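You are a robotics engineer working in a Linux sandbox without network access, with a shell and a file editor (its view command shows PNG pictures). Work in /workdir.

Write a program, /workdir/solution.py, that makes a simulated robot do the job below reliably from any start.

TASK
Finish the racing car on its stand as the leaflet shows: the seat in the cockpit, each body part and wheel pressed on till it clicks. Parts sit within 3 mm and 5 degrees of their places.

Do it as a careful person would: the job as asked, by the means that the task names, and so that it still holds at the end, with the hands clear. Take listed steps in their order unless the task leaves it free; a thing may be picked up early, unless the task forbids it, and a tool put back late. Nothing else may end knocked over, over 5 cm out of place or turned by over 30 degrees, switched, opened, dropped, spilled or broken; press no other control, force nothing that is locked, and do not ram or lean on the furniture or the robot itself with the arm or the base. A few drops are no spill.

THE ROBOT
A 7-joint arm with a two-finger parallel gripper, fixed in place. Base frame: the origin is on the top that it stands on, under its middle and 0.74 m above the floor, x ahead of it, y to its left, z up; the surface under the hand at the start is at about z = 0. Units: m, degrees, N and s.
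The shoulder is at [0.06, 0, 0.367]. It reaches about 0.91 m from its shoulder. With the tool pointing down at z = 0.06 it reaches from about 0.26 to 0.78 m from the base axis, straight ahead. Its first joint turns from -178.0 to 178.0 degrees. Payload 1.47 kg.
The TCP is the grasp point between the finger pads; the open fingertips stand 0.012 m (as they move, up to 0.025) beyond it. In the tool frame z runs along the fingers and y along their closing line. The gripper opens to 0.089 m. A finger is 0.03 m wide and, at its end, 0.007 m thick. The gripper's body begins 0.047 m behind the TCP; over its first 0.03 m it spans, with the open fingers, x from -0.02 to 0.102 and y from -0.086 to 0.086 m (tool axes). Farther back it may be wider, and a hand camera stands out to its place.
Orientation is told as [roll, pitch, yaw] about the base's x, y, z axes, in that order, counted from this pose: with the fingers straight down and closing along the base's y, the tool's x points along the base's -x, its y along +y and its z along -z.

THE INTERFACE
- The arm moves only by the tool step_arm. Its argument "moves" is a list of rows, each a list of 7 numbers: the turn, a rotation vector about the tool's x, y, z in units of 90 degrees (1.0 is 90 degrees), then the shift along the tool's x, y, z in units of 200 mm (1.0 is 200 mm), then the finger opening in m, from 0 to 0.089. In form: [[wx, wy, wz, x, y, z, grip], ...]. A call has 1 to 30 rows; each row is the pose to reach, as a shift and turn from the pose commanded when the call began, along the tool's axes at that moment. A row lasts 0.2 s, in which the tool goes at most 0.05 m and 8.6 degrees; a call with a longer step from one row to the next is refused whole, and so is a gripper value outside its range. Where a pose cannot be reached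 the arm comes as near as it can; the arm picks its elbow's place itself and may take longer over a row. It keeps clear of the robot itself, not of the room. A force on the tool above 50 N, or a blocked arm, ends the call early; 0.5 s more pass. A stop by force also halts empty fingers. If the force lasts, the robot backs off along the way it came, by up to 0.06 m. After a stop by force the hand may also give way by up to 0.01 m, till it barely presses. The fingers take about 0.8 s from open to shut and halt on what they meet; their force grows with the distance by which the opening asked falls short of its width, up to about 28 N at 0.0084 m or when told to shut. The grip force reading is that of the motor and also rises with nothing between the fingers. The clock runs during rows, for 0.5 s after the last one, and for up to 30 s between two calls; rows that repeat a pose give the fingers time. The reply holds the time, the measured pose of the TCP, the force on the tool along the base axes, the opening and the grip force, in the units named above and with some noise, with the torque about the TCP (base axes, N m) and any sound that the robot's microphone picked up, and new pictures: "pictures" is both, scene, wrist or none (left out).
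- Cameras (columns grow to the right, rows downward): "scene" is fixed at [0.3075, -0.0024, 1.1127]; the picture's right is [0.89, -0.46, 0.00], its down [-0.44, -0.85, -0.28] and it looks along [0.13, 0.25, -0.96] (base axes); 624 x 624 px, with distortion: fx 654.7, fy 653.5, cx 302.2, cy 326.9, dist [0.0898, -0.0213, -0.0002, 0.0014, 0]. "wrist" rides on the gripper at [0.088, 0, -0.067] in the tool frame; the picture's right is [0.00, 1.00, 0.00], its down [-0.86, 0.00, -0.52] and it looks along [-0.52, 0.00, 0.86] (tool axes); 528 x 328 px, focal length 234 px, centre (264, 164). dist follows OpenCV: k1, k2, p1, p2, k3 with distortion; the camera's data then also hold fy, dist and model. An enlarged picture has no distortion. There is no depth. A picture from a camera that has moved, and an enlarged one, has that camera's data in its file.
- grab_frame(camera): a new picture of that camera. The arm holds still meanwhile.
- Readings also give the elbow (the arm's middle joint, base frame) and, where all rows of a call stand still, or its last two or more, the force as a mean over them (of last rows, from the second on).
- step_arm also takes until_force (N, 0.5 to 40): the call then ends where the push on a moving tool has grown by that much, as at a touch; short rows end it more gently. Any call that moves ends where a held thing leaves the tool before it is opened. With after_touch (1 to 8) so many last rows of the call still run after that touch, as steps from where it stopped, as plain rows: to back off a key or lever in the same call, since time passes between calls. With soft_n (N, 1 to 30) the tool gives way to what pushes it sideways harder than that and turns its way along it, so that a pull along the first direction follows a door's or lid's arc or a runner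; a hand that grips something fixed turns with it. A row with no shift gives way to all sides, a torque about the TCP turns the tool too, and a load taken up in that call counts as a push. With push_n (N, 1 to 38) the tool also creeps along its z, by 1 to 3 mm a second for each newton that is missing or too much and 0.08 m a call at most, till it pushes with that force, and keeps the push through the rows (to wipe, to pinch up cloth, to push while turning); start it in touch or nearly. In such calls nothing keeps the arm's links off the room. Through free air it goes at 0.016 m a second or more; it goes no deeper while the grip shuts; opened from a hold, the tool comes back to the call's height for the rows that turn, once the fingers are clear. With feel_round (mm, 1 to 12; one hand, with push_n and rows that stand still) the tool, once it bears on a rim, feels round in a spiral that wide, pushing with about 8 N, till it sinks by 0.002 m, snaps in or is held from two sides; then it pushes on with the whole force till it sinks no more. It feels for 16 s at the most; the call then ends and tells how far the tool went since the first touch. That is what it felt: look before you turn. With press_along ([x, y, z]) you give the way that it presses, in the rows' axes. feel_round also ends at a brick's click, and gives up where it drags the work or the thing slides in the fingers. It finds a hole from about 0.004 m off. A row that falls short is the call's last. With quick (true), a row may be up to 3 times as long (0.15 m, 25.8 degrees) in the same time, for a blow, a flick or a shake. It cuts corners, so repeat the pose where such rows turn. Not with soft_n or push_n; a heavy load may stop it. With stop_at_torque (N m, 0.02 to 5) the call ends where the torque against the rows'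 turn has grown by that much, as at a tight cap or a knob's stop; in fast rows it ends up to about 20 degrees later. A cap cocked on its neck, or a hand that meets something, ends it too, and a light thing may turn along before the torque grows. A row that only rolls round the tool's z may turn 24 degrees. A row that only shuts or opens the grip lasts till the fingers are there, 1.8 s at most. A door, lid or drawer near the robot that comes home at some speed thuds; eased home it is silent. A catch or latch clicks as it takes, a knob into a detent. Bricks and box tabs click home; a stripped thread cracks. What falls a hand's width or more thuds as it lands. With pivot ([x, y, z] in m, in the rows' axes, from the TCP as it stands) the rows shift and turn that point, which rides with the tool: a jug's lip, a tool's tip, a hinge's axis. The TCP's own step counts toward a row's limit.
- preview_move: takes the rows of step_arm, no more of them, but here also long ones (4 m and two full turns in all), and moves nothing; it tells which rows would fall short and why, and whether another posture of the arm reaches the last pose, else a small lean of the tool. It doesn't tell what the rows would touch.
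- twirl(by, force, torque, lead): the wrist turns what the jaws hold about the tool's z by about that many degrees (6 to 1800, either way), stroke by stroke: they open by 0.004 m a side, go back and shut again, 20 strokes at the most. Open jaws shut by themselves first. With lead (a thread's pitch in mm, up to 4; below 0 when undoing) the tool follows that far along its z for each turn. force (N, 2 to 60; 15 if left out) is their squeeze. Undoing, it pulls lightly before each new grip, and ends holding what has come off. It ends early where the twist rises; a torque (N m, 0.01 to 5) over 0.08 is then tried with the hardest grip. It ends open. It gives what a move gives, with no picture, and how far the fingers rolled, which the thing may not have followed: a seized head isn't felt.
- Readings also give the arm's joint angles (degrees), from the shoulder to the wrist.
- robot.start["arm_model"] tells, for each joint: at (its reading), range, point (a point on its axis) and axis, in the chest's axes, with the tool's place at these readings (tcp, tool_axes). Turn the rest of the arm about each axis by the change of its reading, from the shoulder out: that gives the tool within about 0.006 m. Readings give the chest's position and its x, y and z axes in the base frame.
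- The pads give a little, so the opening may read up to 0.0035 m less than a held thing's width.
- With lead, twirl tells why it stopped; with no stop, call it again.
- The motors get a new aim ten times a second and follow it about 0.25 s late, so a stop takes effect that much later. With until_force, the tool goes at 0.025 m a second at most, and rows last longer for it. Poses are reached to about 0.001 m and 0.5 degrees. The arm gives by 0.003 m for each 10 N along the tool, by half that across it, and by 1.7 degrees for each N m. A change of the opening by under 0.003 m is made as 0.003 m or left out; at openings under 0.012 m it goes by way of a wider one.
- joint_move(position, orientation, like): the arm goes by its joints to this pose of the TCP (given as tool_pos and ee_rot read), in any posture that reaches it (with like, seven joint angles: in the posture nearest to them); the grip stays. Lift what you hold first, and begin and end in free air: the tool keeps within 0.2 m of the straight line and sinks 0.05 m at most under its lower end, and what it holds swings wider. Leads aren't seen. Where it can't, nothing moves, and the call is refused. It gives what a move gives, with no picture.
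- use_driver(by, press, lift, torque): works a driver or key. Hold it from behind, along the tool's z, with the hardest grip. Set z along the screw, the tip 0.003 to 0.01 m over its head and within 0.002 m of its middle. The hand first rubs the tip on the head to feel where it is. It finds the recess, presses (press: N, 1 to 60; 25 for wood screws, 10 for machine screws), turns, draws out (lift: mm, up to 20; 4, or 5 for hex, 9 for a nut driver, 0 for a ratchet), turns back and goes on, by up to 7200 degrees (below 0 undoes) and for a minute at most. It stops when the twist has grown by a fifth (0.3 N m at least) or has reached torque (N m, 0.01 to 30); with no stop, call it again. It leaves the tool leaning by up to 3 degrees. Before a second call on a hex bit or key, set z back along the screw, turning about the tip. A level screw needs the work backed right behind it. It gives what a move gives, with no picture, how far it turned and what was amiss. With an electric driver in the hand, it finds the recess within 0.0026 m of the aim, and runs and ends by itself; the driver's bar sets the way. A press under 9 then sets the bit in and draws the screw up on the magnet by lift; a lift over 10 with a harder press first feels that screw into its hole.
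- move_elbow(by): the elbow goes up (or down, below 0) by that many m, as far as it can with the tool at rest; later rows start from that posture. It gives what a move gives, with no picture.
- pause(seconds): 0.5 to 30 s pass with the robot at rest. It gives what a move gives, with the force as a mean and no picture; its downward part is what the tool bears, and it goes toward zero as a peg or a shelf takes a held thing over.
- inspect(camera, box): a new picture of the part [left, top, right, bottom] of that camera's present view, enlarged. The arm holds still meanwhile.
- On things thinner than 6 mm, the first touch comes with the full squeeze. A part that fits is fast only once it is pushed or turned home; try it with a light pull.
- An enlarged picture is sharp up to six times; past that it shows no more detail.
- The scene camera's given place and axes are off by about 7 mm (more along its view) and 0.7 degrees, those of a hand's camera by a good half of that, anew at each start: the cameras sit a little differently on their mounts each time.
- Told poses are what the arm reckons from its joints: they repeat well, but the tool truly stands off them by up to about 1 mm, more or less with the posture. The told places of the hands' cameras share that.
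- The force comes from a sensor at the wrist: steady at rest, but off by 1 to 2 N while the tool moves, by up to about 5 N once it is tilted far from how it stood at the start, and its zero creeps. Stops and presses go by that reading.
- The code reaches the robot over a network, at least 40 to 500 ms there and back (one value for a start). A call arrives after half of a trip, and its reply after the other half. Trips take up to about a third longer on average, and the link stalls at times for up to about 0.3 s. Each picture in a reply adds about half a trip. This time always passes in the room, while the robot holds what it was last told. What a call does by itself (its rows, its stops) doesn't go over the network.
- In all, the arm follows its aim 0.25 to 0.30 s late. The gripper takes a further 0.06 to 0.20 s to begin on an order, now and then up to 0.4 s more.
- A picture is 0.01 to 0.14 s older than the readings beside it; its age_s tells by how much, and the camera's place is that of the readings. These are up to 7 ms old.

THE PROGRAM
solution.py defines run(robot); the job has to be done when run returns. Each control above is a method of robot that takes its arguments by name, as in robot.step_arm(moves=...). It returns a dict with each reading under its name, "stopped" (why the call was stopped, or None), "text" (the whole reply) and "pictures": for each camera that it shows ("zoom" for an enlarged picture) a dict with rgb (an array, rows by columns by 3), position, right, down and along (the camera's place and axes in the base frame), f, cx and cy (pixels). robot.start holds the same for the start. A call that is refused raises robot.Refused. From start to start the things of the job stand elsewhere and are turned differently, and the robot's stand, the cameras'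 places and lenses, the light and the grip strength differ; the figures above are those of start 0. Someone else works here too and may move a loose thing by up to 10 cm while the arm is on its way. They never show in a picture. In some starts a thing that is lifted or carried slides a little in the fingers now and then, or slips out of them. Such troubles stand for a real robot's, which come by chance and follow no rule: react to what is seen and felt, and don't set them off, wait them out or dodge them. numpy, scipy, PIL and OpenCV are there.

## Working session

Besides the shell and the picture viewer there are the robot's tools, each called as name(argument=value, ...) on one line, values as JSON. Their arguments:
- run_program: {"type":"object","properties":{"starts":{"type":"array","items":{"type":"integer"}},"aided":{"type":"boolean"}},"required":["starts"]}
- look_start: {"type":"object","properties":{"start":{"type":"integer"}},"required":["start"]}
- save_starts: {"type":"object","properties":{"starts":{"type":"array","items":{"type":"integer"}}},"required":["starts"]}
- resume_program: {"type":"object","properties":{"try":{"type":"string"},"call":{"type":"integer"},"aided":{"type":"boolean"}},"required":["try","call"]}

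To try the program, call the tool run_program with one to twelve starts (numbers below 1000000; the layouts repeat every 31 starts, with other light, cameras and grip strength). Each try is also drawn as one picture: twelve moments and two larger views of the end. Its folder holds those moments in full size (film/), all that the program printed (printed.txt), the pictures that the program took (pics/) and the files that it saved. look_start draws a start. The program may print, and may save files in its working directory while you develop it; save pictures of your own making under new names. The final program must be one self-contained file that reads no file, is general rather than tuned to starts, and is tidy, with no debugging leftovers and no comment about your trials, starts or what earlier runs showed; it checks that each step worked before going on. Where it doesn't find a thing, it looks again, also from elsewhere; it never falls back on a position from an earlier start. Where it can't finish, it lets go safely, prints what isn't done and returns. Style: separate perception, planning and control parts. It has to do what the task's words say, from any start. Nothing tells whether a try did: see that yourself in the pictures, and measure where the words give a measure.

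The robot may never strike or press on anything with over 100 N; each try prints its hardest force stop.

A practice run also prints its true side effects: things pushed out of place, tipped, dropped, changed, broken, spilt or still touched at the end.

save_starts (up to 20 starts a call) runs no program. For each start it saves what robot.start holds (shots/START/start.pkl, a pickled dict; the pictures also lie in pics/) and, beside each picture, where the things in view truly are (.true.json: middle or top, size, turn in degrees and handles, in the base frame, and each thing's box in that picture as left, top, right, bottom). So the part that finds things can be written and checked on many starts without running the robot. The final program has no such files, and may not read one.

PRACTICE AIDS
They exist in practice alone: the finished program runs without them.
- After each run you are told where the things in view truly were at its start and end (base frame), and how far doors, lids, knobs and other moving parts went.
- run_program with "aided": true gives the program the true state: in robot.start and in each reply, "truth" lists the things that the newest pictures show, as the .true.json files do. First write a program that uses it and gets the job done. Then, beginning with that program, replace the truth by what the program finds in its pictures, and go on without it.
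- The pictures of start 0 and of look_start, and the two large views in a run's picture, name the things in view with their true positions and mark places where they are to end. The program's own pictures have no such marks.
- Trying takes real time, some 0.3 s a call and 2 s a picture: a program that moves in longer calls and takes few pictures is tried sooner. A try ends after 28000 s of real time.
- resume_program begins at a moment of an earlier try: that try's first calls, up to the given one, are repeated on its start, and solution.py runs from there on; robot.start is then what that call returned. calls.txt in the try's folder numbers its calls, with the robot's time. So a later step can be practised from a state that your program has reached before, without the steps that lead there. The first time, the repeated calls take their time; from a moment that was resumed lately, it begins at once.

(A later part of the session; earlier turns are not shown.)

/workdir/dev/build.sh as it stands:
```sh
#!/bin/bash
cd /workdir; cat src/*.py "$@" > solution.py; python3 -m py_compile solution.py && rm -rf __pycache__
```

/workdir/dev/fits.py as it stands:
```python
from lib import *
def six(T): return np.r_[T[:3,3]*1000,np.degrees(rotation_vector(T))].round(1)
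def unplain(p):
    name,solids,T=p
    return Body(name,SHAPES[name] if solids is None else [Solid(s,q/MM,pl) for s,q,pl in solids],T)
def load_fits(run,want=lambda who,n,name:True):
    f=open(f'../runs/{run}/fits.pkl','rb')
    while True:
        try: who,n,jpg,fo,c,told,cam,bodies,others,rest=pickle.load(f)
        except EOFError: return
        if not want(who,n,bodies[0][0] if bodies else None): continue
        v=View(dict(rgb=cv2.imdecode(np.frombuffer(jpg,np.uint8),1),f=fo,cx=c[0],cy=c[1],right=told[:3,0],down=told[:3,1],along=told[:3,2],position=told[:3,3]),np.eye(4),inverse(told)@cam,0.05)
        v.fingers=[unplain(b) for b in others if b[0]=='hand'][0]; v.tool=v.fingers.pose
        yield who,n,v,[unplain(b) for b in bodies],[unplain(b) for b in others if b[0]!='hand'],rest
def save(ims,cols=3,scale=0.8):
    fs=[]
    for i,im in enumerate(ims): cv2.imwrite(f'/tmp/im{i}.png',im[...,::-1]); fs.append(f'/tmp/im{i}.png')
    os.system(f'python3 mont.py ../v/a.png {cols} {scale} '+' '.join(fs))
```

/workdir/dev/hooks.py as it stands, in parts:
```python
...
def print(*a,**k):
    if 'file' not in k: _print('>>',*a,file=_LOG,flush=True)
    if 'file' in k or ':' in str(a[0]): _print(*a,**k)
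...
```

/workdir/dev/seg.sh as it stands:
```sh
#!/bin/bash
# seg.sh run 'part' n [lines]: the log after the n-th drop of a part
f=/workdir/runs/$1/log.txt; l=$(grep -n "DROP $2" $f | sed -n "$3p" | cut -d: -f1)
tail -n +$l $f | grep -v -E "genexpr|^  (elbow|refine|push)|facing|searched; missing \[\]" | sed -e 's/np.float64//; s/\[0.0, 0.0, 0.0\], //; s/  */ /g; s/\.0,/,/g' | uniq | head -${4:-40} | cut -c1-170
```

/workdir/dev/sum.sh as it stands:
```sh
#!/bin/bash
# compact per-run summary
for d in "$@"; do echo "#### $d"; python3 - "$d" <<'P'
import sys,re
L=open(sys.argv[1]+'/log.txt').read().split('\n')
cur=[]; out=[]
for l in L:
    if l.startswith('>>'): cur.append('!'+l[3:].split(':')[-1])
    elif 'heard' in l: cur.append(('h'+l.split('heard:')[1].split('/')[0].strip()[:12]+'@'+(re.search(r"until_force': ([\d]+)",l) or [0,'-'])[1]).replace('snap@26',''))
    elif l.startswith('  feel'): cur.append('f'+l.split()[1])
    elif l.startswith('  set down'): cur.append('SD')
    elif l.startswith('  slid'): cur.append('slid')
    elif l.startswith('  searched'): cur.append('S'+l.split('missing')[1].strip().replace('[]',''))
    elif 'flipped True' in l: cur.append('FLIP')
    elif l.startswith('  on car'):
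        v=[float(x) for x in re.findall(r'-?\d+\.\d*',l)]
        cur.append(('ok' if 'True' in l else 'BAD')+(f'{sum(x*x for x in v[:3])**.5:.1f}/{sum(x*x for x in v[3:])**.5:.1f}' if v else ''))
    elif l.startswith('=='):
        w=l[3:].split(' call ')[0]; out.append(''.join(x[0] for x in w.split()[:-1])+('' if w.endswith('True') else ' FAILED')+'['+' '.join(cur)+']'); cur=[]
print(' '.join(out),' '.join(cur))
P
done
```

View /workdir/v/a.png

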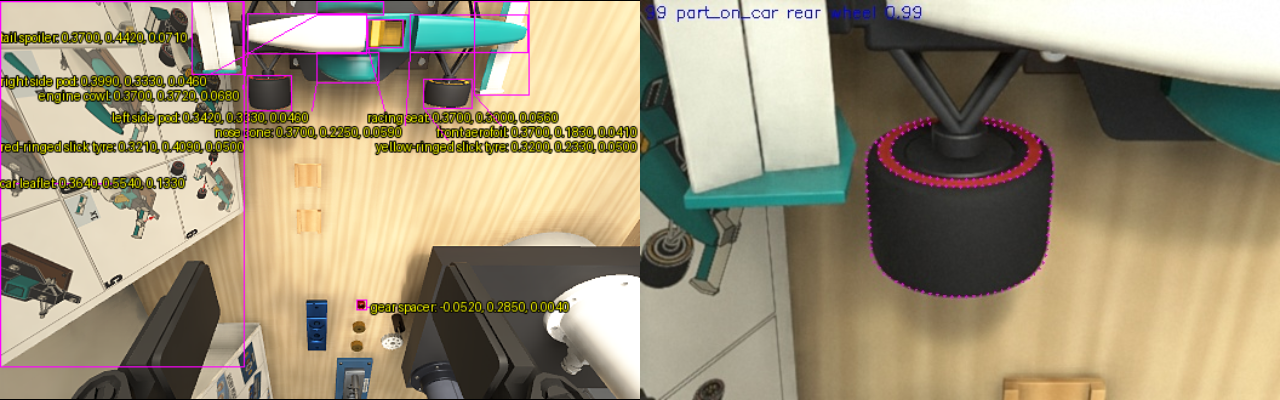

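run_program(starts=[74,75,76,77,85,90,91,92], aided=false)

```text
start 74: the program ran to its end; ended at 656 s after 410 calls; force stops 0; side effects: none; picture: runs/074_start74/film.png
truly, at the start (base frame, m): racing seat middle [0.48, 0.365, 0.018], turned 126.0 degrees; front aerofoil middle [0.289, 0.343, 0.008], turned -134.0 degrees; nose cone middle [0.643, 0.431, 0.009], turned -170.0 degrees; left side pod middle [0.237, 0.208, 0.012], turned 12.0 degrees; right side pod middle [0.496, 0.179, 0.012], turned -133.0 degrees; engine cowl middle [0.381, 0.091, 0.018], turned -122.0 degrees; tail spoiler middle [0.544, 0.061, 0.021], turned -21.0 degrees; yellow-ringed slick tyre middle [0.206, 0.325, 0.024], turned 0.0 degrees; red-ringed slick tyre middle [0.13, 0.325, 0.024], turned 0.0 degrees; yellow-ringed slick tyre middle [0.534, 0.325, 0.024], turned 0.0 degrees; red-ringed slick tyre middle [0.61, 0.325, 0.024], turned 0.0 degrees; car leaflet middle [0.305, 0.513, 0.133], turned -2.0 degrees
truly, at the end (base frame, m): racing seat middle [0.37, 0.25, 0.056], turned 0.0 degrees; front aerofoil middle [0.37, 0.133, 0.041], turned 0.0 degrees; nose cone middle [0.37, 0.175, 0.059], turned 0.0 degrees; left side pod middle [0.342, 0.283, 0.046], turned 0.0 degrees; right side pod middle [0.399, 0.283, 0.046], turned 0.0 degrees; engine cowl middle [0.37, 0.322, 0.068], turned 0.0 degrees; tail spoiler middle [0.37, 0.392, 0.071], turned 0.0 degrees; yellow-ringed slick tyre middle [0.32, 0.183, 0.05], turned -90.0 degrees; red-ringed slick tyre middle [0.321, 0.359, 0.05], turned -90.0 degrees; yellow-ringed slick tyre middle [0.421, 0.183, 0.05], turned -90.0 degrees; red-ringed slick tyre middle [0.42, 0.359, 0.05], turned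 -90.0 degrees; car leaflet middle [0.305, 0.513, 0.133], turned -2.0 degrees
Done: the car is finished

start 75: the program ran to its end; ended at 635 s after 454 calls; force stops 0; side effects: none; picture: runs/074_start75/film.png
truly, at the start (base frame, m): racing seat middle [0.454, -0.112, 0.018], turned -121.0 degrees; front aerofoil middle [0.251, -0.033, 0.008], turned -99.0 degrees; nose cone middle [0.832, -0.057, 0.009], turned 99.0 degrees; left side pod middle [0.45, 0.105, 0.012], turned -114.0 degrees; right side pod middle [0.428, -0.198, 0.012], turned 117.0 degrees; engine cowl middle [0.351, 0.048, 0.018], turned 97.0 degrees; tail spoiler middle [0.59, -0.326, 0.021], turned -142.0 degrees; yellow-ringed slick tyre middle [0.375, 0.155, 0.024], turned -45.0 degrees; red-ringed slick tyre middle [0.322, 0.208, 0.024], turned -45.0 degrees; yellow-ringed slick tyre middle [0.607, -0.077, 0.024], turned -45.0 degrees; red-ringed slick tyre middle [0.661, -0.131, 0.024], turned -45.0 degrees; car leaflet middle [0.642, 0.139, 0.133], turned -47.0 degrees; gear spacer middle [0.129, 0.274, 0.004], turned -45.0 degrees; bearing bridge middle [0.141, 0.375, 0.006], turned -45.0 degrees
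truly, at the end (base frame, m): racing seat middle [0.439, -0.014, 0.056], turned -45.0 degrees; front aerofoil middle [0.356, -0.097, 0.041], turned -46.0 degrees; nose cone middle [0.386, -0.067, 0.059], turned -45.0 degrees; left side pod middle [0.442, 0.03, 0.046], turned -45.0 degrees; right side pod middle [0.482, -0.011, 0.046], turned -45.0 degrees; engine cowl middle [0.49, 0.037, 0.068], turned -45.0 degrees; tail spoiler middle [0.539, 0.087, 0.071], turned -45.0 degrees; yellow-ringed slick tyre middle [0.355, -0.026, 0.05], turned -135.0 degrees; red-ringed slick tyre middle [0.48, 0.098, 0.05], turned -135.0 degrees; yellow-ringed slick tyre middle [0.427, -0.097, 0.05], turned -135.0 degrees; red-ringed slick tyre middle [0.551, 0.028, 0.05], turned -135.0 degrees; car leaflet middle [0.642, 0.139, 0.133], turned -47.0 degrees
right side pod: it has been moved
Done: the car is finished

start 76: the program ran to its end; ended at 614 s after 416 calls; force stops 0; side effects: none; picture: runs/074_start76/film.png
truly, at the start (base frame, m): racing seat middle [0.407, -0.389, 0.018], turned 3.0 degrees; nose cone middle [0.265, -0.619, 0.009], turned -31.0 degrees; left side pod middle [0.278, -0.436, 0.012], turned 132.0 degrees; right side pod middle [0.446, -0.532, 0.012], turned -73.0 degrees; engine cowl middle [0.224, -0.198, 0.018], turned 105.0 degrees; tail spoiler middle [0.308, -0.522, 0.021], turned 80.0 degrees; yellow-ringed slick tyre middle [0.375, -0.156, 0.024], turned -90.0 degrees; red-ringed slick tyre middle [0.375, -0.08, 0.024], turned -90.0 degrees; yellow-ringed slick tyre middle [0.375, -0.484, 0.024], turned -90.0 degrees; red-ringed slick tyre middle [0.375, -0.56, 0.024], turned -90.0 degrees; car leaflet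 middle [0.59, -0.298, 0.133], turned -90.0 degrees
truly, at the end (base frame, m): racing seat middle [0.3, -0.32, 0.056], turned -90.0 degrees; front aerofoil middle [0.184, -0.32, 0.041], turned -90.0 degrees; nose cone middle [0.226, -0.32, 0.059], turned -91.0 degrees; left side pod middle [0.334, -0.291, 0.046], turned -90.0 degrees; right side pod middle [0.334, -0.348, 0.046], turned -90.0 degrees; engine cowl middle [0.373, -0.32, 0.068], turned -90.0 degrees; tail spoiler middle [0.443, -0.32, 0.071], turned -90.0 degrees; yellow-ringed slick tyre middle [0.233, -0.269, 0.05], turned 180.0 degrees; red-ringed slick tyre middle [0.409, -0.27, 0.05], turned -180.0 degrees; yellow-ringed slick tyre middle [0.233, -0.37, 0.05], turned 180.0 degrees; red-ringed slick tyre middle [0.409, -0.369, 0.05], turned 179.0 degrees; car leaflet middle [0.59, -0.298, 0.133], turned -90.0 degrees
engine cowl: it has been moved
Done: the car is finished

start 77: the program ran to its end; ended at 856 s after 572 calls; force stops 0; side effects: none; picture: runs/074_start77/film.png
truly, at the start (base frame, m): racing seat middle [0.487, 0.4, 0.018], turned 70.0 degrees; front aerofoil middle [0.352, 0.092, 0.008], turned 40.0 degrees; nose cone middle [0.572, 0.079, 0.009], turned -10.0 degrees; left side pod middle [-0.042, 0.358, 0.012], turned 87.0 degrees; right side pod middle [0.533, 0.241, 0.012], turned -91.0 degrees; engine cowl middle [0.187, 0.106, 0.018], turned 165.0 degrees; tail spoiler middle [0.406, 0.203, 0.021], turned 125.0 degrees; yellow-ringed slick tyre middle [0.106, 0.325, 0.024], turned 0.0 degrees; red-ringed slick tyre middle [0.03, 0.325, 0.024], turned 0.0 degrees; yellow-ringed slick tyre middle [0.434, 0.325, 0.024], turned 0.0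 degrees; red-ringed slick tyre middle [0.51, 0.325, 0.024], turned 0.0 degrees
truly, at the end (base frame, m): racing seat middle [0.27, 0.25, 0.056], turned 0.0 degrees; front aerofoil middle [0.27, 0.133, 0.041], turned 1.0 degrees; nose cone middle [0.27, 0.175, 0.059], turned 0.0 degrees; left side pod middle [0.242, 0.283, 0.046], turned 0.0 degrees; right side pod middle [0.299, 0.283, 0.046], turned 0.0 degrees; engine cowl middle [0.27, 0.322, 0.068], turned 0.0 degrees; tail spoiler middle [0.27, 0.392, 0.071], turned 0.0 degrees; yellow-ringed slick tyre middle [0.22, 0.183, 0.05], turned -90.0 degrees; red-ringed slick tyre middle [0.221, 0.359, 0.05], turned -90.0 degrees; yellow-ringed slick tyre middle [0.321, 0.183, 0.05], turned -90.0 degrees; red-ringed slick tyre middle [0.32, 0.359, 0.05], turned 91.0 degrees; car leaflet middle [0.264, 0.532, 0.133], turned -1.0 degrees
engine cowl: it slipped out of the fingers
engine cowl: it has been moved
engine cowl: it slipped out of the fingers
tail spoiler: it slipped out of the fingers
right front wheel: it slipped out of the fingers
right front wheel: it slipped out of the fingers
Done: the car is finished

start 85: the program ran to its end; ended at 659 s after 420 calls; force stops 1, the hardest at 50 N; side effects: none; picture: runs/074_start85/film.png
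truly, at the start (base frame, m): racing seat middle [0.036, -0.246, 0.018], turned -15.0 degrees; front aerofoil middle [-0.026, -0.309, 0.008], turned -1.0 degrees; nose cone middle [0.233, -0.159, 0.009], turned 76.0 degrees; left side pod middle [0.11, -0.174, 0.012], turned 116.0 degrees; right side pod middle [0.155, -0.367, 0.012], turned 115.0 degrees; engine cowl middle [0.258, -0.361, 0.018], turned -72.0 degrees; tail spoiler middle [0.029, -0.398, 0.021], turned 2.0 degrees; yellow-ringed slick tyre middle [0.275, -0.106, 0.024], turned -90.0 degrees; red-ringed slick tyre middle [0.275, -0.03, 0.024], turned -90.0 degrees; yellow-ringed slick tyre middle [0.275, -0.434, 0.024], turned -90.0 degrees; red-ringed slick tyre middle [0.275, -0.51, 0.024], turned -90.0 degrees
truly, at the end (base frame, m): racing seat middle [0.2, -0.27, 0.056], turned -90.0 degrees; front aerofoil middle [0.084, -0.27, 0.041], turned -91.0 degrees; nose cone middle [0.126, -0.27, 0.059], turned -91.0 degrees; left side pod middle [0.234, -0.241, 0.046], turned -90.0 degrees; right side pod middle [0.234, -0.298, 0.046], turned -90.0 degrees; engine cowl middle [0.273, -0.27, 0.068], turned -90.0 degrees; tail spoiler middle [0.343, -0.27, 0.071], turned -90.0 degrees; yellow-ringed slick tyre middle [0.133, -0.219, 0.05], turned -180.0 degrees; red-ringed slick tyre middle [0.309, -0.22, 0.05], turned 180.0 degrees; yellow-ringed slick tyre middle [0.133, -0.32, 0.05], turned 0.0 degrees; red-ringed slick tyre middle [0.309, -0.319, 0.05], turned 0.0 degrees; car leaflet middle [0.443, -0.217, 0.133], turned -84.0 degrees
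Done: the car is finished

start 90: the program ran to its end; ended at 706 s after 419 calls; force stops 0; side effects: none; picture: runs/074_start90/film.png
truly, at the start (base frame, m): racing seat middle [0.493, -0.136, 0.018], turned 11.0 degrees; front aerofoil middle [0.27, -0.083, 0.008], turned -129.0 degrees; nose cone middle [0.3, -0.387, 0.009], turned -17.0 degrees; left side pod middle [0.188, -0.065, 0.012], turned 151.0 degrees; right side pod middle [0.538, -0.386, 0.012], turned 35.0 degrees; engine cowl middle [0.511, -0.247, 0.018], turned -177.0 degrees; tail spoiler middle [0.486, -0.424, 0.021], turned 146.0 degrees; yellow-ringed slick tyre middle [0.34, 0.049, 0.024], turned -45.0 degrees; red-ringed slick tyre middle [0.287, 0.102, 0.024], turned -45.0 degrees; yellow-ringed slick tyre middle [0.572, -0.183, 0.024], turned -45.0 degrees; red-ringed slick tyre middle [0.626, -0.237, 0.024], turned -45.0 degrees
truly, at the end (base frame, m): racing seat middle [0.403, -0.121, 0.056], turned -45.0 degrees; front aerofoil middle [0.321, -0.203, 0.041], turned -45.0 degrees; nose cone middle [0.35, -0.173, 0.059], turned -45.0 degrees; left side pod middle [0.407, -0.076, 0.046], turned -45.0 degrees; right side pod middle [0.447, -0.117, 0.046], turned -45.0 degrees; engine cowl middle [0.454, -0.069, 0.068], turned -45.0 degrees; tail spoiler middle [0.504, -0.019, 0.071], turned -45.0 degrees; yellow-ringed slick tyre middle [0.32, -0.132, 0.05], turned -136.0 degrees; red-ringed slick tyre middle [0.445, -0.008, 0.05], turned -135.0 degrees; yellow-ringed slick tyre middle [0.391, -0.203, 0.05], turned -135.0 degrees; red-ringed slick tyre middle [0.515, -0.078, 0.05], turned 45.0 degrees; car leaflet middle [0.663, -0.001, 0.133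], turned -45.0 degrees
Done: the car is finished

start 91: the program ran to its end; ended at 747 s after 524 calls; force stops 0; side effects: none; picture: runs/074_start91/film.png
truly, at the start (base frame, m): racing seat middle [0.314, -0.112, 0.018], turned -29.0 degrees; front aerofoil middle [0.356, 0.047, 0.008], turned -28.0 degrees; nose cone middle [0.373, -0.168, 0.009], turned 24.0 degrees; left side pod middle [0.243, 0.082, 0.012], turned -14.0 degrees; right side pod middle [0.703, -0.244, 0.012], turned -69.0 degrees; engine cowl middle [0.281, -0.043, 0.018], turned -83.0 degrees; tail spoiler middle [0.548, -0.114, 0.021], turned 50.0 degrees; yellow-ringed slick tyre middle [0.375, 0.155, 0.024], turned -45.0 degrees; red-ringed slick tyre middle [0.322, 0.208, 0.024], turned -45.0 degrees; yellow-ringed slick tyre middle [0.607, -0.077, 0.024], turned -45.0 degrees; red-ringed slick tyre middle [0.661, -0.131, 0.024], turned -45.0 degrees
truly, at the end (base frame, m): racing seat middle [0.438, -0.014, 0.056], turned -45.0 degrees; front aerofoil middle [0.356, -0.097, 0.041], turned -45.0 degrees; nose cone middle [0.386, -0.067, 0.059], turned -45.0 degrees; left side pod middle [0.442, 0.03, 0.046], turned -45.0 degrees; right side pod middle [0.482, -0.011, 0.046], turned -45.0 degrees; engine cowl middle [0.49, 0.037, 0.068], turned -45.0 degrees; tail spoiler middle [0.539, 0.087, 0.071], turned -44.0 degrees; yellow-ringed slick tyre middle [0.355, -0.026, 0.05], turned 45.0 degrees; red-ringed slick tyre middle [0.48, 0.098, 0.05], turned -135.0 degrees; yellow-ringed slick tyre middle [0.427, -0.097, 0.05], turned 45.0 degrees; red-ringed slick tyre middle [0.551, 0.028, 0.05], turned 45.0 degrees; car leaflet middle [0.651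, 0.113, 0.133], turned -51.0 degrees
seat: it slipped out of the fingers
seat: it slipped out of the fingers
seat: it has been moved
Done: the car is finished

start 92: the program ran to its end; ended at 575 s after 390 calls; force stops 0; side effects: none; picture: runs/074_start92/film.png
truly, at the start (base frame, m): racing seat middle [0.428, 0.095, 0.018], turned -88.0 degrees; front aerofoil middle [0.297, 0.326, 0.008], turned 98.0 degrees; nose cone middle [0.613, 0.125, 0.009], turned -165.0 degrees; left side pod middle [0.042, 0.366, 0.012], turned -73.0 degrees; right side pod middle [0.724, 0.11, 0.012], turned 41.0 degrees; engine cowl middle [0.206, 0.13, 0.018], turned 39.0 degrees; tail spoiler middle [0.475, 0.228, 0.021], turned -142.0 degrees; yellow-ringed slick tyre middle [0.206, 0.325, 0.024], turned 0.0 degrees; red-ringed slick tyre middle [0.13, 0.325, 0.024], turned 0.0 degrees; yellow-ringed slick tyre middle [0.534, 0.325, 0.024], turned 0.0 degrees; red-ringed slick tyre middle [0.61, 0.325, 0.024], turned 0.0 degrees; car leaflet middle [0.397, 0.516, 0.133], turned -2.0 degrees; gear spacer middle [-0.052, 0.235, 0.004], turned 0.0 degrees
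truly, at the end (base frame, m): racing seat middle [0.37, 0.25, 0.056], turned 0.0 degrees; front aerofoil middle [0.37, 0.133, 0.041], turned 0.0 degrees; nose cone middle [0.37, 0.175, 0.059], turned 0.0 degrees; left side pod middle [0.342, 0.283, 0.046], turned 0.0 degrees; right side pod middle [0.399, 0.283, 0.046], turned 0.0 degrees; engine cowl middle [0.37, 0.322, 0.068], turned -1.0 degrees; tail spoiler middle [0.37, 0.392, 0.071], turned 0.0 degrees; yellow-ringed slick tyre middle [0.32, 0.183, 0.05], turned 90.0 degrees; red-ringed slick tyre middle [0.321, 0.359, 0.05], turned 90.0 degrees; yellow-ringed slick tyre middle [0.421, 0.183, 0.05], turned -90.0 degrees; red-ringed slick tyre middle [0.42, 0.359, 0.05], turned -90.0 degrees; car leaflet middle [0.397, 0.516, 0.133], turned -2.0 degrees
Done: the car is finished
```

```bash
cd /workdir; grep -n -B8 -A4 "passed its limit" runs/074_start85/log.txt | cut -c1-300; dev/sum.sh runs/074_start77 runs/074_start91 runs/074_start85 | cut -c1-900
```

```text
121-  refine left pod [  97.44 -452.06    0.23   -0.06    0.01  134.07]
122-   fit#32 load_in left pod sup 0.99 moved [-0.12  0.45  0.13  0.08  0.01  0.19]
123-  travel -> [-53.2    0.29   0.09  36.34  -0.04   0.13] j [-67.0, 4.0, 13.0, 165.0, -5.0, 11.0, -140.0] call 164
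124-   fit#33 load_in left pod sup 0.92 moved [-0.07 -0.02  0.03  0.06  0.01 -0.08]
125-   fit#34 load_in left pod sup 0.80 moved [-0.1  -0.03  0.03  0.03  0.01  0.01]
126-   fit#0 car_seen_in car sup 0.67 moved [-0.12 -0.34 -0.41  0.05 -0.05  0.02]
127-   call 170 step_arm {'until_force': 6.0} stopped in row 11: FORCE | force: [0.7, 0.1, 1.1] / gripper_width: 0.0568
128-  push 6.0 True [ 233.2 -235.3   58.6]
129:   call 171 step_arm {'until_force': 26.0} stopped in row 12: the force on the tool passed its limit at 50 N (the readings are from after the stop) | force: [0.6, 0.1, 0.9] / gripper_width: 0.0568 / heard: snap / stops so far: 1, the hardest at 50 N
130-  push 26.0 True [ 233.4 -235.7   56.2]
131-   fit#0 car_seen_in car sup 0.64 moved [ 0.37 -0.07 -0.32 -0.03 -0.01 -0.02]
132-   fit#35 part_on_car left pod sup 0.79 moved [-0.47  0.1   0.35 -0.12  1.09 -0.09]
133-  on car True [-0.61  0.46  0.02 -0.11  1.06 -0.11]
#### runs/074_start77
s[FLIP S ok0.2/0.0] rsp[slid f2 h ok0.7/1.2] lsp[slid f2 hsnap@6 ok0.7/0.5] ec[! it slipped out of the fingers S ! it has been moved hthud@- ! it slipped out of the fingers S f2 h ok0.8/2.1] fa[hsnap@- f2 ok0.6/1.8] nc[SD f2 h ok1.7/1.2] ts[! it slipped out of the fingers S f2 h ok1.2/0.4] rfw[FLIP ! it slipped out of the fingers S ! it slipped out of the fingers S h ok0.7/0.6] lfw[h ok0.6/0.0] rrw[h ok0.6/0.2] lrw[FLIP h ok0.7/0.1] ! the car is finished
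#### runs/074_start91
s[S ! it slipped out of the fingers S ! it slipped out of the fingers SD ! it has been moved S SD S slid ok0.5/0.0] rsp[hsnap@32 ok1.8/1.2] lsp[SD hsnap@- ok1.0/0.8 ok0.8/0.8] ec[f2 h BAD2.9/2.2] fa[f2 h ok0.7/0.9] nc[h ok1.7/2.4] ts[slid f2 h ok0.8/0.8] rfw[FLIP f2 h ok0.5/0.2] lfw[h ok0.6/0.2] rrw[h ok0.9/0.1] lrw[FLIP h ok0.6/0.2] ! the car is finished
#### runs/074_start85
s[S ok0.5/0.1] rsp[h ok0.6/0.5] lsp[SD h ok0.8/1.1] ec[slid h ok0.1/0.6] fa[f2 h ok0.5/1.7] nc[f2 h ok0.9/1.2] ts[f2 h ok1.3/1.0] rfw[h ok0.5/0.2] lfw[f2 h ok0.3/0.4] rrw[h ok0.4/0.1] lrw[f2 h ok1.0/0.2] ! the car is finished
```

```bash
cd /workdir; n=$(grep -n "== left side pod" runs/074_start91/log.txt | cut -d: -f1); sed -n "$((n-26)),${n}p" runs/074_start91/log.txt | cut -c1-210; for d in runs/073_* runs/074_* runs/063_*; do dev/sum.sh $d | tail -1; done | grep -o -E "[a-z]+\[[^]]*hsnap[^]]*\]" | sed -E 's/\[.*(hsnap@[0-9-]+).*/ \1/' | sort | uniq -c
```

```text
  refine left pod [ 381.92 -280.45   -0.14    0.02    0.01  -85.2 ]
  pick left pod ((0, -1, 0, 0, 0, 0), 0.0708, [0.0, 0.0, 0.0], True)
   fit#53 refine left pod sup 1.00 moved [-0.02  0.16 -0.07  0.   -0.01 -0.03]
  refine left pod [ 381.91 -280.29   -0.21    0.02    0.01  -85.22]
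   fit#54 load_in left pod sup 0.99 moved [ 1.01  0.4   0.02  0.05  0.01 -0.05]
  travel -> [  5.81   0.38   0.09 230.58   0.07   0.25] j [-3.0, 15.0, 8.0, 148.0, -6.0, 18.0, 55.0] call 258
   fit#55 load_in left pod sup 0.99 moved [-0.02  0.08 -0.    0.02 -0.    0.02]
   fit#56 load_in left pod sup 0.98 moved [ 0.18 -0.01 -0.05  0.02 -0.01  0.48]
   fit#0 car_seen_in car sup 0.75 moved [ 0.2  -0.49 -0.07  0.07 -0.05  0.02]
   call 263 step_arm {'until_force': 6.0} stopped in row 9: FORCE | force: [1.8, -2.8, 0.0] / gripper_width: 0.057
  push 6.0 True [438.2  34.1  60.8]
   call 264 step_arm {'until_force': 26.0} stopped in row 16: FORCE | force: [2.4, -1.5, 1.2] / gripper_width: 0.0567
  push 26.0 True [438.3  34.1  56.1]
   call 265 step_arm {'until_force': 32.0} stopped in row 12: FORCE | force: [1.3, -1.9, 1.7] / gripper_width: 0.0567
  push 32.0 True [438.5  34.   56.9]
   call 266 step_arm {'until_force': 38.0} stopped in row 15: FORCE | force: [0.4, -0.8, 2.7] / gripper_width: 0.0567
  push 38.0 True [438.1  33.7  55.9]
   call 267 step_arm {}  | force: [0.2, -0.6, 0.1] / mean force: [0.26, -0.42, 0.58] / gripper_width: 0.0623 / heard: snap
   fit#0 car_seen_in car sup 0.77 moved [ 0.05 -0.22 -0.52  0.02 -0.03 -0.  ]
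   fit#57 part_on_car left pod sup 0.98 moved [ 0.36 -0.15 -0.35  0.73 -0.14 -0.18]
  on car True [ 0.58 -0.11 -0.83  0.77 -0.14 -0.18]
   call 274 step_arm {'until_force': 6.0} stopped in row 21: FORCE | force: [0.5, -0.3, 0.5] / gripper_width: 0.0
  push 6.0 True [437.1  35.3  80.6]
   fit#0 car_seen_in car sup 0.81 moved [ 0.12 -0.24 -0.19  0.03 -0.02 -0.01]
   fit#58 part_on_car left pod sup 0.98 moved [ 0.37 -0.14 -0.29  0.74 -0.1  -0.16]
  on car True [ 0.66 -0.06 -0.43  0.78 -0.1  -0.17]
== left side pod True call 278 t 387.2
      1 ec hsnap@-
      3 fa hsnap@-
      2 lsp hsnap@-
      1 lsp hsnap@32
      1 lsp hsnap@6
      2 nc hsnap@32
      1 rsp hsnap@-
      1 rsp hsnap@32
      1 ts hsnap@32
```

```bash
cd /workdir; cp -r src dev/src_v6c; cat dev/e6.py; sed -i -E '$ s/^SEED,FLIP,RATE,LATE *=.*/SEED,FLIP,RATE,LATE=7,0.0,1.0,0.3/' dev/e6.py; tail -1 dev/e6.py
```

```text
# fault injection: a flipped wrist once, and one drop of each part at a random point of its carry
import zlib
def run(robot):
    _B.append(_Count(robot)); B=Builder(_B[0]); arm,eyes=B.arm,B.eyes
    rng=np.random.default_rng(zlib.crc32(robot.start['pictures']['wrist']['rgb'].tobytes())+SEED)
    B.get_bearings(); B.search(); eyes.note_cradles()
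    if FLIP:
        g=from_polar(arm.polar()[0],0.4,0.35,150); B.travel(g); j=B.planner.joints.solve(g); arm.swing(g,np.r_[j[:4],j[4]-170,-j[5],j[6]+170]); _print('flipped',arm.joints)
    fol=arm.follow; state={'armed':False}
    def follow(poses,**k):
        import sys
        if state['armed'] and B.held and sys._getframe(1).f_code.co_name=='travel' and len(poses)>2:
            state['armed']=False; n=int(rng.integers(max(1,int(len(poses)*LATE)),len(poses)+1))
            fol(poses[:n-1]); g=arm.grip; arm.squeezing=False; arm.grip=g+0.03; arm.step(poses[n-1:n+1])
            log('  DROP',B.held.load.name,six(inverse(eyes.car.pose)@arm.tool@B.held.load.pose)); arm.grip=g; arm.step([arm.aim]*2)
            raise Trouble('INJECTED')
        return fol(poses,**k)
    arm.follow=follow
    for where in STEPS:
        state['armed']=rng.random()<RATE
        if not B.finish(where):
            _print('FAILED',where.title); B.stand_clear()
            B.travel(B.lookout_pose(bearing(eyes.car.middle))); v=eyes.view_of(eyes.car); _overlay(v,[],[],'failed')
            break
    B.stand_clear()
SEED,FLIP,RATE,LATE=2,False,1.0,0.1
SEED,FLIP,RATE,LATE=7,0.0,1.0,0.3
```

```bash
cd /workdir; sed -i '$ s/.*/SEED,FLIP,RATE,LATE=7,False,1.0,0.3/' dev/e6.py; dev/build.sh dev/hooks.py dev/e6.py; tail -1 solution.py
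```

```text
SEED,FLIP,RATE,LATE=7,False,1.0,0.3
```

run_program(starts=[23,15,8,29], aided=true)

```text
start 23: the program ran to its end; ended at 1329 s after 947 calls; force stops 0; side effects: none; picture: runs/075_start23/film.png
truly, at the start (base frame, m): racing seat middle [0.036, -0.246, 0.018], turned -15.0 degrees; front aerofoil middle [-0.026, -0.309, 0.008], turned -1.0 degrees; nose cone middle [0.233, -0.159, 0.009], turned 76.0 degrees; left side pod middle [0.11, -0.174, 0.012], turned 116.0 degrees; right side pod middle [0.155, -0.367, 0.012], turned 115.0 degrees; engine cowl middle [0.258, -0.361, 0.018], turned -72.0 degrees; tail spoiler middle [0.029, -0.398, 0.021], turned 2.0 degrees; yellow-ringed slick tyre middle [0.275, -0.106, 0.024], turned -90.0 degrees; red-ringed slick tyre middle [0.275, -0.03, 0.024], turned -90.0 degrees; yellow-ringed slick tyre middle [0.275, -0.434, 0.024], turned -90.0 degrees; red-ringed slick tyre middle [0.275, -0.51, 0.024], turned -90.0 degrees; car leaflet middle [0.443, -0.217, 0.133], turned -84.0 degrees
truly, at the end (base frame, m): racing seat middle [0.2, -0.27, 0.056], turned -90.0 degrees; front aerofoil middle [0.084, -0.27, 0.041], turned -90.0 degrees; nose cone middle [0.126, -0.27, 0.059], turned -91.0 degrees; left side pod middle [0.234, -0.241, 0.046], turned -90.0 degrees; right side pod middle [0.234, -0.298, 0.046], turned -91.0 degrees; engine cowl middle [0.273, -0.27, 0.068], turned -90.0 degrees; tail spoiler middle [0.343, -0.27, 0.071], turned -90.0 degrees; yellow-ringed slick tyre middle [0.315, -0.234, 0.021], turned 157.0 degrees; red-ringed slick tyre middle [0.275, -0.03, 0.024], turned -90.0 degrees; yellow-ringed slick tyre middle [0.133, -0.32,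 0.05], turned -180.0 degrees; red-ringed slick tyre middle [0.275, -0.51, 0.024], turned -90.0 degrees; car leaflet middle [0.443, -0.217, 0.133], turned -84.0 degrees
seat: INJECTED
right side pod: INJECTED
left side pod: there is no good approach
left side pod: INJECTED
left side pod: no grip is to be had
engine cowl: INJECTED
front aerofoil: INJECTED
nose cone: INJECTED
tail spoiler: INJECTED
right front wheel: INJECTED
left front wheel: INJECTED
left front wheel: no grip is to be had
left front wheel: no grip is to be had
left front wheel: no grip is to be had
left front wheel: no grip is to be had
left front wheel: no grip is to be had
FAILED left front wheel

start 15: the program ran to its end; ended at 1332 s after 923 calls; force stops 0; side effects: none; picture: runs/075_start15/film.png
truly, at the start (base frame, m): racing seat middle [0.487, 0.4, 0.018], turned 70.0 degrees; front aerofoil middle [0.352, 0.092, 0.008], turned 40.0 degrees; nose cone middle [0.572, 0.079, 0.009], turned -10.0 degrees; left side pod middle [-0.042, 0.358, 0.012], turned 87.0 degrees; right side pod middle [0.533, 0.241, 0.012], turned -91.0 degrees; engine cowl middle [0.187, 0.106, 0.018], turned 165.0 degrees; tail spoiler middle [0.406, 0.203, 0.021], turned 125.0 degrees; yellow-ringed slick tyre middle [0.106, 0.325, 0.024], turned 0.0 degrees; red-ringed slick tyre middle [0.03, 0.325, 0.024], turned 0.0 degrees; yellow-ringed slick tyre middle [0.434, 0.325, 0.024], turned 0.0 degrees; red-ringed slick tyre middle [0.51, 0.325, 0.024], turned 0.0 degrees; car leaflet middle [0.264, 0.532, 0.133], turned -1.0 degrees
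truly, at the end (base frame, m): racing seat middle [0.27, 0.25, 0.056], turned 0.0 degrees; front aerofoil middle [0.27, 0.133, 0.041], turned -1.0 degrees; nose cone middle [0.27, 0.175, 0.059], turned 0.0 degrees; left side pod middle [0.242, 0.283, 0.046], turned 0.0 degrees; right side pod middle [0.299, 0.283, 0.046], turned 0.0 degrees; engine cowl middle [0.27, 0.322, 0.068], turned 0.0 degrees; tail spoiler middle [0.27, 0.392, 0.071], turned 0.0 degrees; yellow-ringed slick tyre middle [0.136, 0.182, 0.01], turned 176.0 degrees; red-ringed slick tyre middle [0.03, 0.325, 0.024], turned 0.0 degrees; yellow-ringed slick tyre middle [0.321, 0.183, 0.05], turned -90.0 degrees; red-ringed slick tyre middle [0.51, 0.325, 0.024], turned 0.0 degrees; car leaflet middle [0.264, 0.532, 0.133], turned -1.0 degrees
seat: INJECTED
right side pod: INJECTED
left side pod: INJECTED
engine cowl: INJECTED
engine cowl: the fingers missed it
engine cowl: it has been moved
engine cowl: it slipped out of the fingers
front aerofoil: INJECTED
nose cone: it slipped out of the fingers
tail spoiler: INJECTED
tail spoiler: it slipped out of the fingers
right front wheel: INJECTED
left front wheel: INJECTED
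left front wheel: no grip is to be had
left front wheel: no grip is to be had
left front wheel: no grip is to be had
left front wheel: no grip is to be had
left front wheel: no grip is to be had
FAILED left front wheel

start 8: the program ran to its end; ended at 1801 s after 1098 calls; force stops 0; side effects: none; picture: runs/075_start8/film.png
truly, at the start (base frame, m): racing seat middle [0.528, 0.284, 0.018], turned 75.0 degrees; front aerofoil middle [0.462, 0.13, 0.008], turned 57.0 degrees; nose cone middle [0.527, 0.44, 0.009], turned 101.0 degrees; left side pod middle [0.203, 0.156, 0.012], turned 139.0 degrees; right side pod middle [0.447, 0.336, 0.012], turned 113.0 degrees; engine cowl middle [0.309, 0.027, 0.018], turned -64.0 degrees; tail spoiler middle [0.569, 0.068, 0.021], turned 30.0 degrees; yellow-ringed slick tyre middle [0.206, 0.375, 0.024], turned 0.0 degrees; red-ringed slick tyre middle [0.13, 0.375, 0.024], turned 0.0 degrees; yellow-ringed slick tyre middle [0.534, 0.375, 0.024], turned 0.0 degrees; red-ringed slick tyre middle [0.61, 0.375, 0.024], turned 0.0 degrees; car leaflet middle [0.38, 0.586, 0.133], turned 0.0 degrees
truly, at the end (base frame, m): racing seat middle [0.37, 0.3, 0.056], turned 0.0 degrees; front aerofoil middle [0.37, 0.183, 0.041], turned 0.0 degrees; nose cone middle [0.37, 0.225, 0.059], turned 0.0 degrees; left side pod middle [0.342, 0.333, 0.046], turned 0.0 degrees; right side pod middle [0.399, 0.333, 0.046], turned 0.0 degrees; engine cowl middle [0.37, 0.372, 0.068], turned 0.0 degrees; tail spoiler middle [0.37, 0.442, 0.071], turned 0.0 degrees; yellow-ringed slick tyre middle [0.32, 0.233, 0.05], turned -90.0 degrees; red-ringed slick tyre middle [0.321, 0.409, 0.05], turned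 -90.0 degrees; yellow-ringed slick tyre middle [0.421, 0.233, 0.05], turned 90.0 degrees; red-ringed slick tyre middle [0.42, 0.409, 0.05], turned -90.0 degrees; car leaflet middle [0.38, 0.586, 0.133], turned 0.0 degrees; gear spacer middle [-0.052, 0.285, 0.004], turned 0.0 degrees
seat: INJECTED
seat: it has been moved
right side pod: INJECTED
left side pod: INJECTED
engine cowl: INJECTED
front aerofoil: INJECTED
nose cone: INJECTED
nose cone: it has turned in the fingers
tail spoiler: INJECTED
right front wheel: INJECTED
left front wheel: INJECTED
right rear wheel: INJECTED
left rear wheel: INJECTED

start 29: the program ran to its end; ended at 454 s after 301 calls; force stops 0; side effects: none; picture: runs/075_start29/film.png
truly, at the start (base frame, m): racing seat middle [0.314, -0.112, 0.018], turned -29.0 degrees; front aerofoil middle [0.356, 0.047, 0.008], turned -28.0 degrees; nose cone middle [0.373, -0.168, 0.009], turned 24.0 degrees; left side pod middle [0.243, 0.082, 0.012], turned -14.0 degrees; right side pod middle [0.703, -0.244, 0.012], turned -69.0 degrees; engine cowl middle [0.281, -0.043, 0.018], turned -83.0 degrees; tail spoiler middle [0.548, -0.114, 0.021], turned 50.0 degrees; yellow-ringed slick tyre middle [0.375, 0.155, 0.024], turned -45.0 degrees; red-ringed slick tyre middle [0.322, 0.208, 0.024], turned -45.0 degrees; yellow-ringed slick tyre middle [0.607, -0.077, 0.024], turned -45.0 degrees; red-ringed slick tyre middle [0.661, -0.131, 0.024], turned -45.0 degrees
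truly, at the end (base frame, m): racing seat middle [0.438, -0.015, 0.056], turned -45.0 degrees; front aerofoil middle [0.356, 0.047, 0.008], turned -28.0 degrees; nose cone middle [0.372, -0.169, 0.009], turned 24.0 degrees; left side pod middle [0.36, -0.037, 0.013], turned -157.0 degrees; right side pod middle [0.482, -0.011, 0.046], turned -45.0 degrees; engine cowl middle [0.281, -0.043, 0.018], turned -83.0 degrees; tail spoiler middle [0.548, -0.114, 0.021], turned 50.0 degrees; yellow-ringed slick tyre middle [0.375, 0.155, 0.024], turned -45.0 degrees; red-ringed slick tyre middle [0.322, 0.208, 0.024], turned -45.0 degrees; yellow-ringed slick tyre middle [0.607, -0.077, 0.024], turned -45.0 degrees; red-ringed slick tyre middle [0.661, -0.131, 0.024], turned -46.0 degrees; car leaflet middle [0.651, 0.113, 0.133], turned -51.0 degrees
seat: INJECTED
right side pod: INJECTED
left side pod: INJECTED
left side pod: no grip is to be had
left side pod: no grip is to be had
left side pod: no grip is to be had
left side pod: no grip is to be had
left side pod: no grip is to be had
FAILED left side pod
```

```bash
cd /workdir; python3 - <<'P'
import cv2,glob,numpy as np
rows=[]
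for s in (23,15,29):
    o=sorted(glob.glob(f'runs/075_start{s}/o*.jpg'))
    rows.append(np.hstack([cv2.imread(f) for f in (o[-3],o[-2],o[-1])]))
cv2.imwrite('v/a.png',cv2.resize(np.vstack(rows),None,fx=0.85,fy=0.85))
P
dev/seg.sh 075_start23 'front wheel' 2 22; echo; dev/seg.sh 075_start15 'front wheel' 2 16; echo; dev/seg.sh 075_start29 'left pod' 1 24
```

```text
 DROP front wheel [ -20. -55.61 129.54 0.1 0.1 -179.84]
 ! travel INJECTED
>> left front wheel: INJECTED
 travel -> [-67.82 0.44 0.42 180. 0. -27. ] j [-60, -28, -7, 138, -5, 43, 4.0] call 895
 rec#162 [-0.247, -0.619, 0.015] None
 travel -> [-52.45 0.31 0.29 125.37 0. 0. ] j [-40, -32, -11, 151, -7, 60, -48.0] call 901
 rec#163 [0.323, -0.238, 0.015] ('front wheel', [0.3151, -0.2355, 0.0205], 66.9, 0.87, 0.96)
 pick front wheel None
>> left front wheel: no grip is to be had
 travel -> [-30.59 0.39 0.29 122.13 0. 0. ] j [-26, -14, -5, 137, -2, 57, -56.0] call 907
 rec#164 [0.316, -0.236, 0.015] ('front wheel', [0.3153, -0.2351, 0.0206], -113.1, 1, 0.94)
 pick front wheel None
>> left front wheel: no grip is to be had
 travel -> [-54.87 0.38 0.29 237.77 0. 0. ] j [-53, -14, -2, 137, -0, 57, 58.0] call 912
 travel -> [-42.64 0.44 0.42 180. -0. -27. ] j [-36, -28, -6, 138, -4, 43, 3.0] call 917
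 travel -> [-30.51 0.39 0.29 122.13 0. 0. ] j [-18, -14, -12, 137, -4, 57, -55.0] call 923
 rec#165 [0.316, -0.236, 0.015] ('front wheel', [0.3152, -0.2352, 0.0207], -113.1, 1, 0.95)
 pick front wheel None
>> left front wheel: no grip is to be had
 travel -> [-42.66 0.44 0.42 180. 0. -27. ] j [-37, -28, -5, 138, -4, 43, 3.0] call 928
 travel -> [-30.52 0.39 0.29 122.13 0. 0. ] j [-18, -14, -12, 137, -3, 57, -55.0] call 934
 rec#166 [0.316, -0.236, 0.015] ('front wheel', [0.3153, -0.2349, 0.0206], -113.1, 1, 0.96)

 DROP front wheel [ -84.98 -81.81 68.52 0.23 0.53 -179.82]
 ! travel INJECTED
>> left front wheel: INJECTED
 travel -> [ 55.92 0.44 0.42 180. 0. -27. ] j [52, -28, 4, 138, 3, 43, -2.0] call 869
 rec#157 [0.142, 0.186, 0.015] ('front wheel', [0.1357, 0.1828, 0.0105], 11.8, -0.02, 0.97)
 pick front wheel None
>> left front wheel: no grip is to be had
 travel -> [ 86.95 0.3 0.3 129.44 0. 0. ] j [81, -33, 6, 152, 3, 60, -54.0] call 874
 travel -> [ 47.94 0.3 0.3 230.43 0. 0. ] j [38, -33, 9, 152, 6, 61, 45.0] call 880
 rec#158 [0.139, 0.183, 0.015] ('front wheel', [0.1363, 0.1821, 0.0101], -132, 0.01, 0.96)
 pick front wheel None
>> left front wheel: no grip is to be had
 travel -> [ 47.67 0.3 0.3 230.4 0. 0. ] j [38, -33, 9, 152, 6, 61, 45.0] call 885
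 rec#159 [0.139, 0.183, 0.015] ('front wheel', [0.1364, 0.1823, 0.0102], 3.3, -0.01, 0.94)
 pick front wheel None
>> left front wheel: no grip is to be had

 DROP left pod [ -7.17 -111.43 78.81 0.78 -0.05 -75.22]
 ! travel INJECTED
 ! set_down INJECTED
>> left side pod: INJECTED
 travel -> [-15.45 0.44 0.42 180. -0. -27. ] j [-33, -28, 15, 137, 12, 44, -9.0] call 268
 rec#49 [0.358, -0.017, 0.015] ('left pod', [0.3713, -0.0325, 0.0128], 25.2, -0.03, 1.0)
 pick left pod None
>> left side pod: no grip is to be had
 travel -> [ 6.6 0.35 0.3 123.45 0. 0. ] j [-11, -23, 17, 144, 7, 58, -63.0] call 273
 rec#50 [0.363, -0.03, 0.015] ('left pod', [0.3712, -0.0328, 0.0128], 24.6, -0.03, 1.0)
 pick left pod None
>> left side pod: no grip is to be had
 travel -> [-20.5 0.35 0.3 236.38 0. 0. ] j [-44, -24, 22, 144, 10, 59, 48.0] call 279
 forgot front wheel 51
 rec#52 [0.357, -0.039, 0.015] ('left pod', [0.3706, -0.0331, 0.013], 25, -0.06, 1.0)
 rec#53 [0.371, -0.171, 0.015] None
 rec#54 [0.375, 0.163, 0.015] ('front wheel', [0.3759, 0.1559, 0.0215], 134.9, 1, 0.94)
 pick left pod None
>> left side pod: no grip is to be had
 travel -> [ -6.98 0.44 0.42 180. 0. -27. ] j [-25, -28, 16, 137, 12, 43, -9.0] call 286
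 rec#55 [0.36, -0.021, 0.015] ('left pod', [0.3713, -0.0327, 0.0128], 25.1, -0.03, 1.0)
 pick left pod None
>> left side pod: no grip is to be had
 travel -> [ 6.58 0.35 0.3 123.46 0. 0. ] j [-6, -22, 12, 144, 5, 58, -61.0] call 291
```

View /workdir/v/a.png

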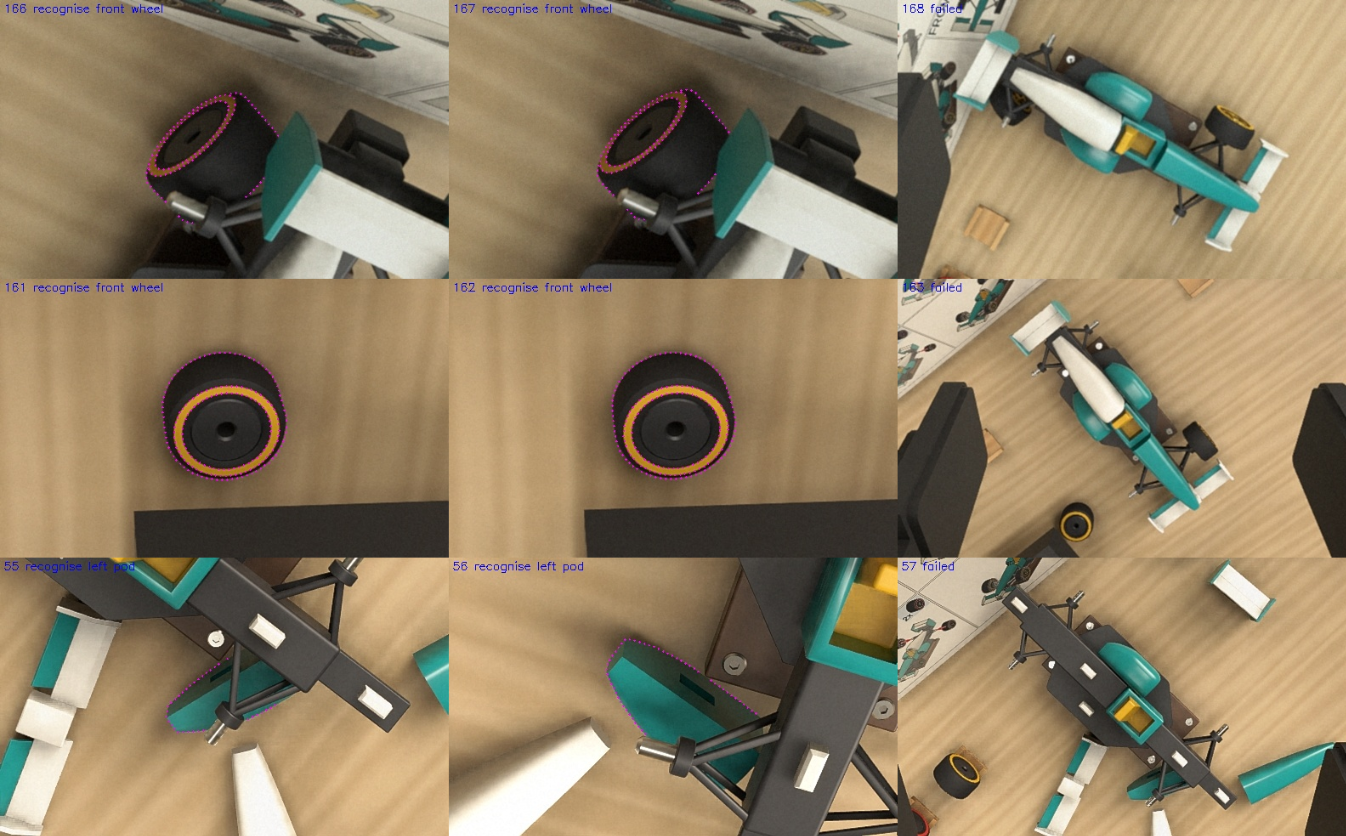

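```bash
cd /workdir; cat dev/t_why5.py; cat dev/t_drag.py; python3 - <<'P'
import cv2,glob,numpy as np
f=sorted(glob.glob('runs/075_start15/pics/*wrist.png'))
print(f[-8:])
ims=[cv2.imread(x) for x in f[-6:]]
film=cv2.imread('runs/075_start15/film.png')[600:,:640]
cv2.imwrite('v/a.png',np.vstack([np.hstack(ims[:2]+[cv2.resize(film,(528,328))]),np.hstack(ims[2:5])]))
P
```

```text
# t_why5.py RUN N START: why grips on the part of picture N are rejected
from fits import *
run,N,s=sys.argv[1],int(sys.argv[2]),int(sys.argv[3])
P=Planner(pickle.load(open(f'../shots/{s}/start.pkl','rb')))
for who,n,v,bodies,known,rest in load_fits(run,lambda who,n,name:n in(N,N-1,N+1) and who in('refine','recognise')):
    part=bodies[-1]; car=known[0]; obs=[b for b in known[1:] if b.name!='hand']; things=[car]+obs
    where=[w for w in STEPS if w.part==part.name][0]
    print(who,n,six(inverse(car.pose)@part.pose),lies_flat(part),[(o.name,round(part.gap([o],0.1)*1000,1)) for o in things if part.gap([o],0.1)<0.05])
    C=Counter(); ex={}
    for grip in grips_on(part,[0]+list(SKEWS)):
        num=grip.kind[1]
        if P.entry_for(part,grip,things) is None:
            op=grip.span+6.5*MM; poses=[grip.tool@shift(0,0,-k) for k in(0,0.02,0.04,0.06,APPROACH)]
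            g={o.name:room(poses,op,None,[o],0.004) for o in things}; w=min(g,key=g.get)
            why='entry '+(w if g[w]<=CLEAR else 'table' if not over_table(grip.tool,op) else 'self'); 
            if g[w]<=CLEAR and over_table(grip.tool,op): ex[num]=max(ex.get(num,(-9,)),(round(g[w]*1000,1),w,grip.key[4:]))
        elif P.strain(grip.tool,grip.tool@shift(0,0,-APPROACH))==math.inf: why='reach'
        else:
            gr=part.at(grip.swivel@part.pose)
            why='onward' if P.onward_cost(gr,grip,where,car,obs)==math.inf else 'swivel' if gr.gap(things,0)<part.gap(things,0) else 'wayout' if P.way_out(gr,grip,things) is None else 'OK'
        C[num,why]+=1
    print(sorted(C.items())); print(ex)
from fits import *
for run,s,name in (('051_start23',23,'spoiler'),('049_start13',13,'nose'),('049_start14',14,'nose'),('046_start20',20,'spoiler')):
    P=Planner(pickle.load(open(f'../shots/{s}/start.pkl','rb')))
    who,n,v,bodies,known,rest=list(load_fits(run,lambda who,n,nm:nm==name and who=='recognise'))[-1]
    t0=time.time(); part=bodies[-1]; C=inverse(known[0].pose)
    print(run,six(C@part.pose),[(C[:3,:3]@d*1000).round().tolist() for d in draws_into_open(part,known)[:6]],round(time.time()-t0,1))
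    for tool,draw in itertools.islice(P.drags(part,known),3): print('  ',six(C@tool@shift(0,0,fingertip(0))),(C[:3,:3]@draw*1000).round(),round(time.time()-t0,1))
['runs/075_start15/pics/938_wrist.png', 'runs/075_start15/pics/945_wrist.png', 'runs/075_start15/pics/950_wrist.png', 'runs/075_start15/pics/955_wrist.png', 'runs/075_start15/pics/961_wrist.png', 'runs/075_start15/pics/967_wrist.png', 'runs/075_start15/pics/972_wrist.png', 'runs/075_start15/pics/978_wrist.png']
```

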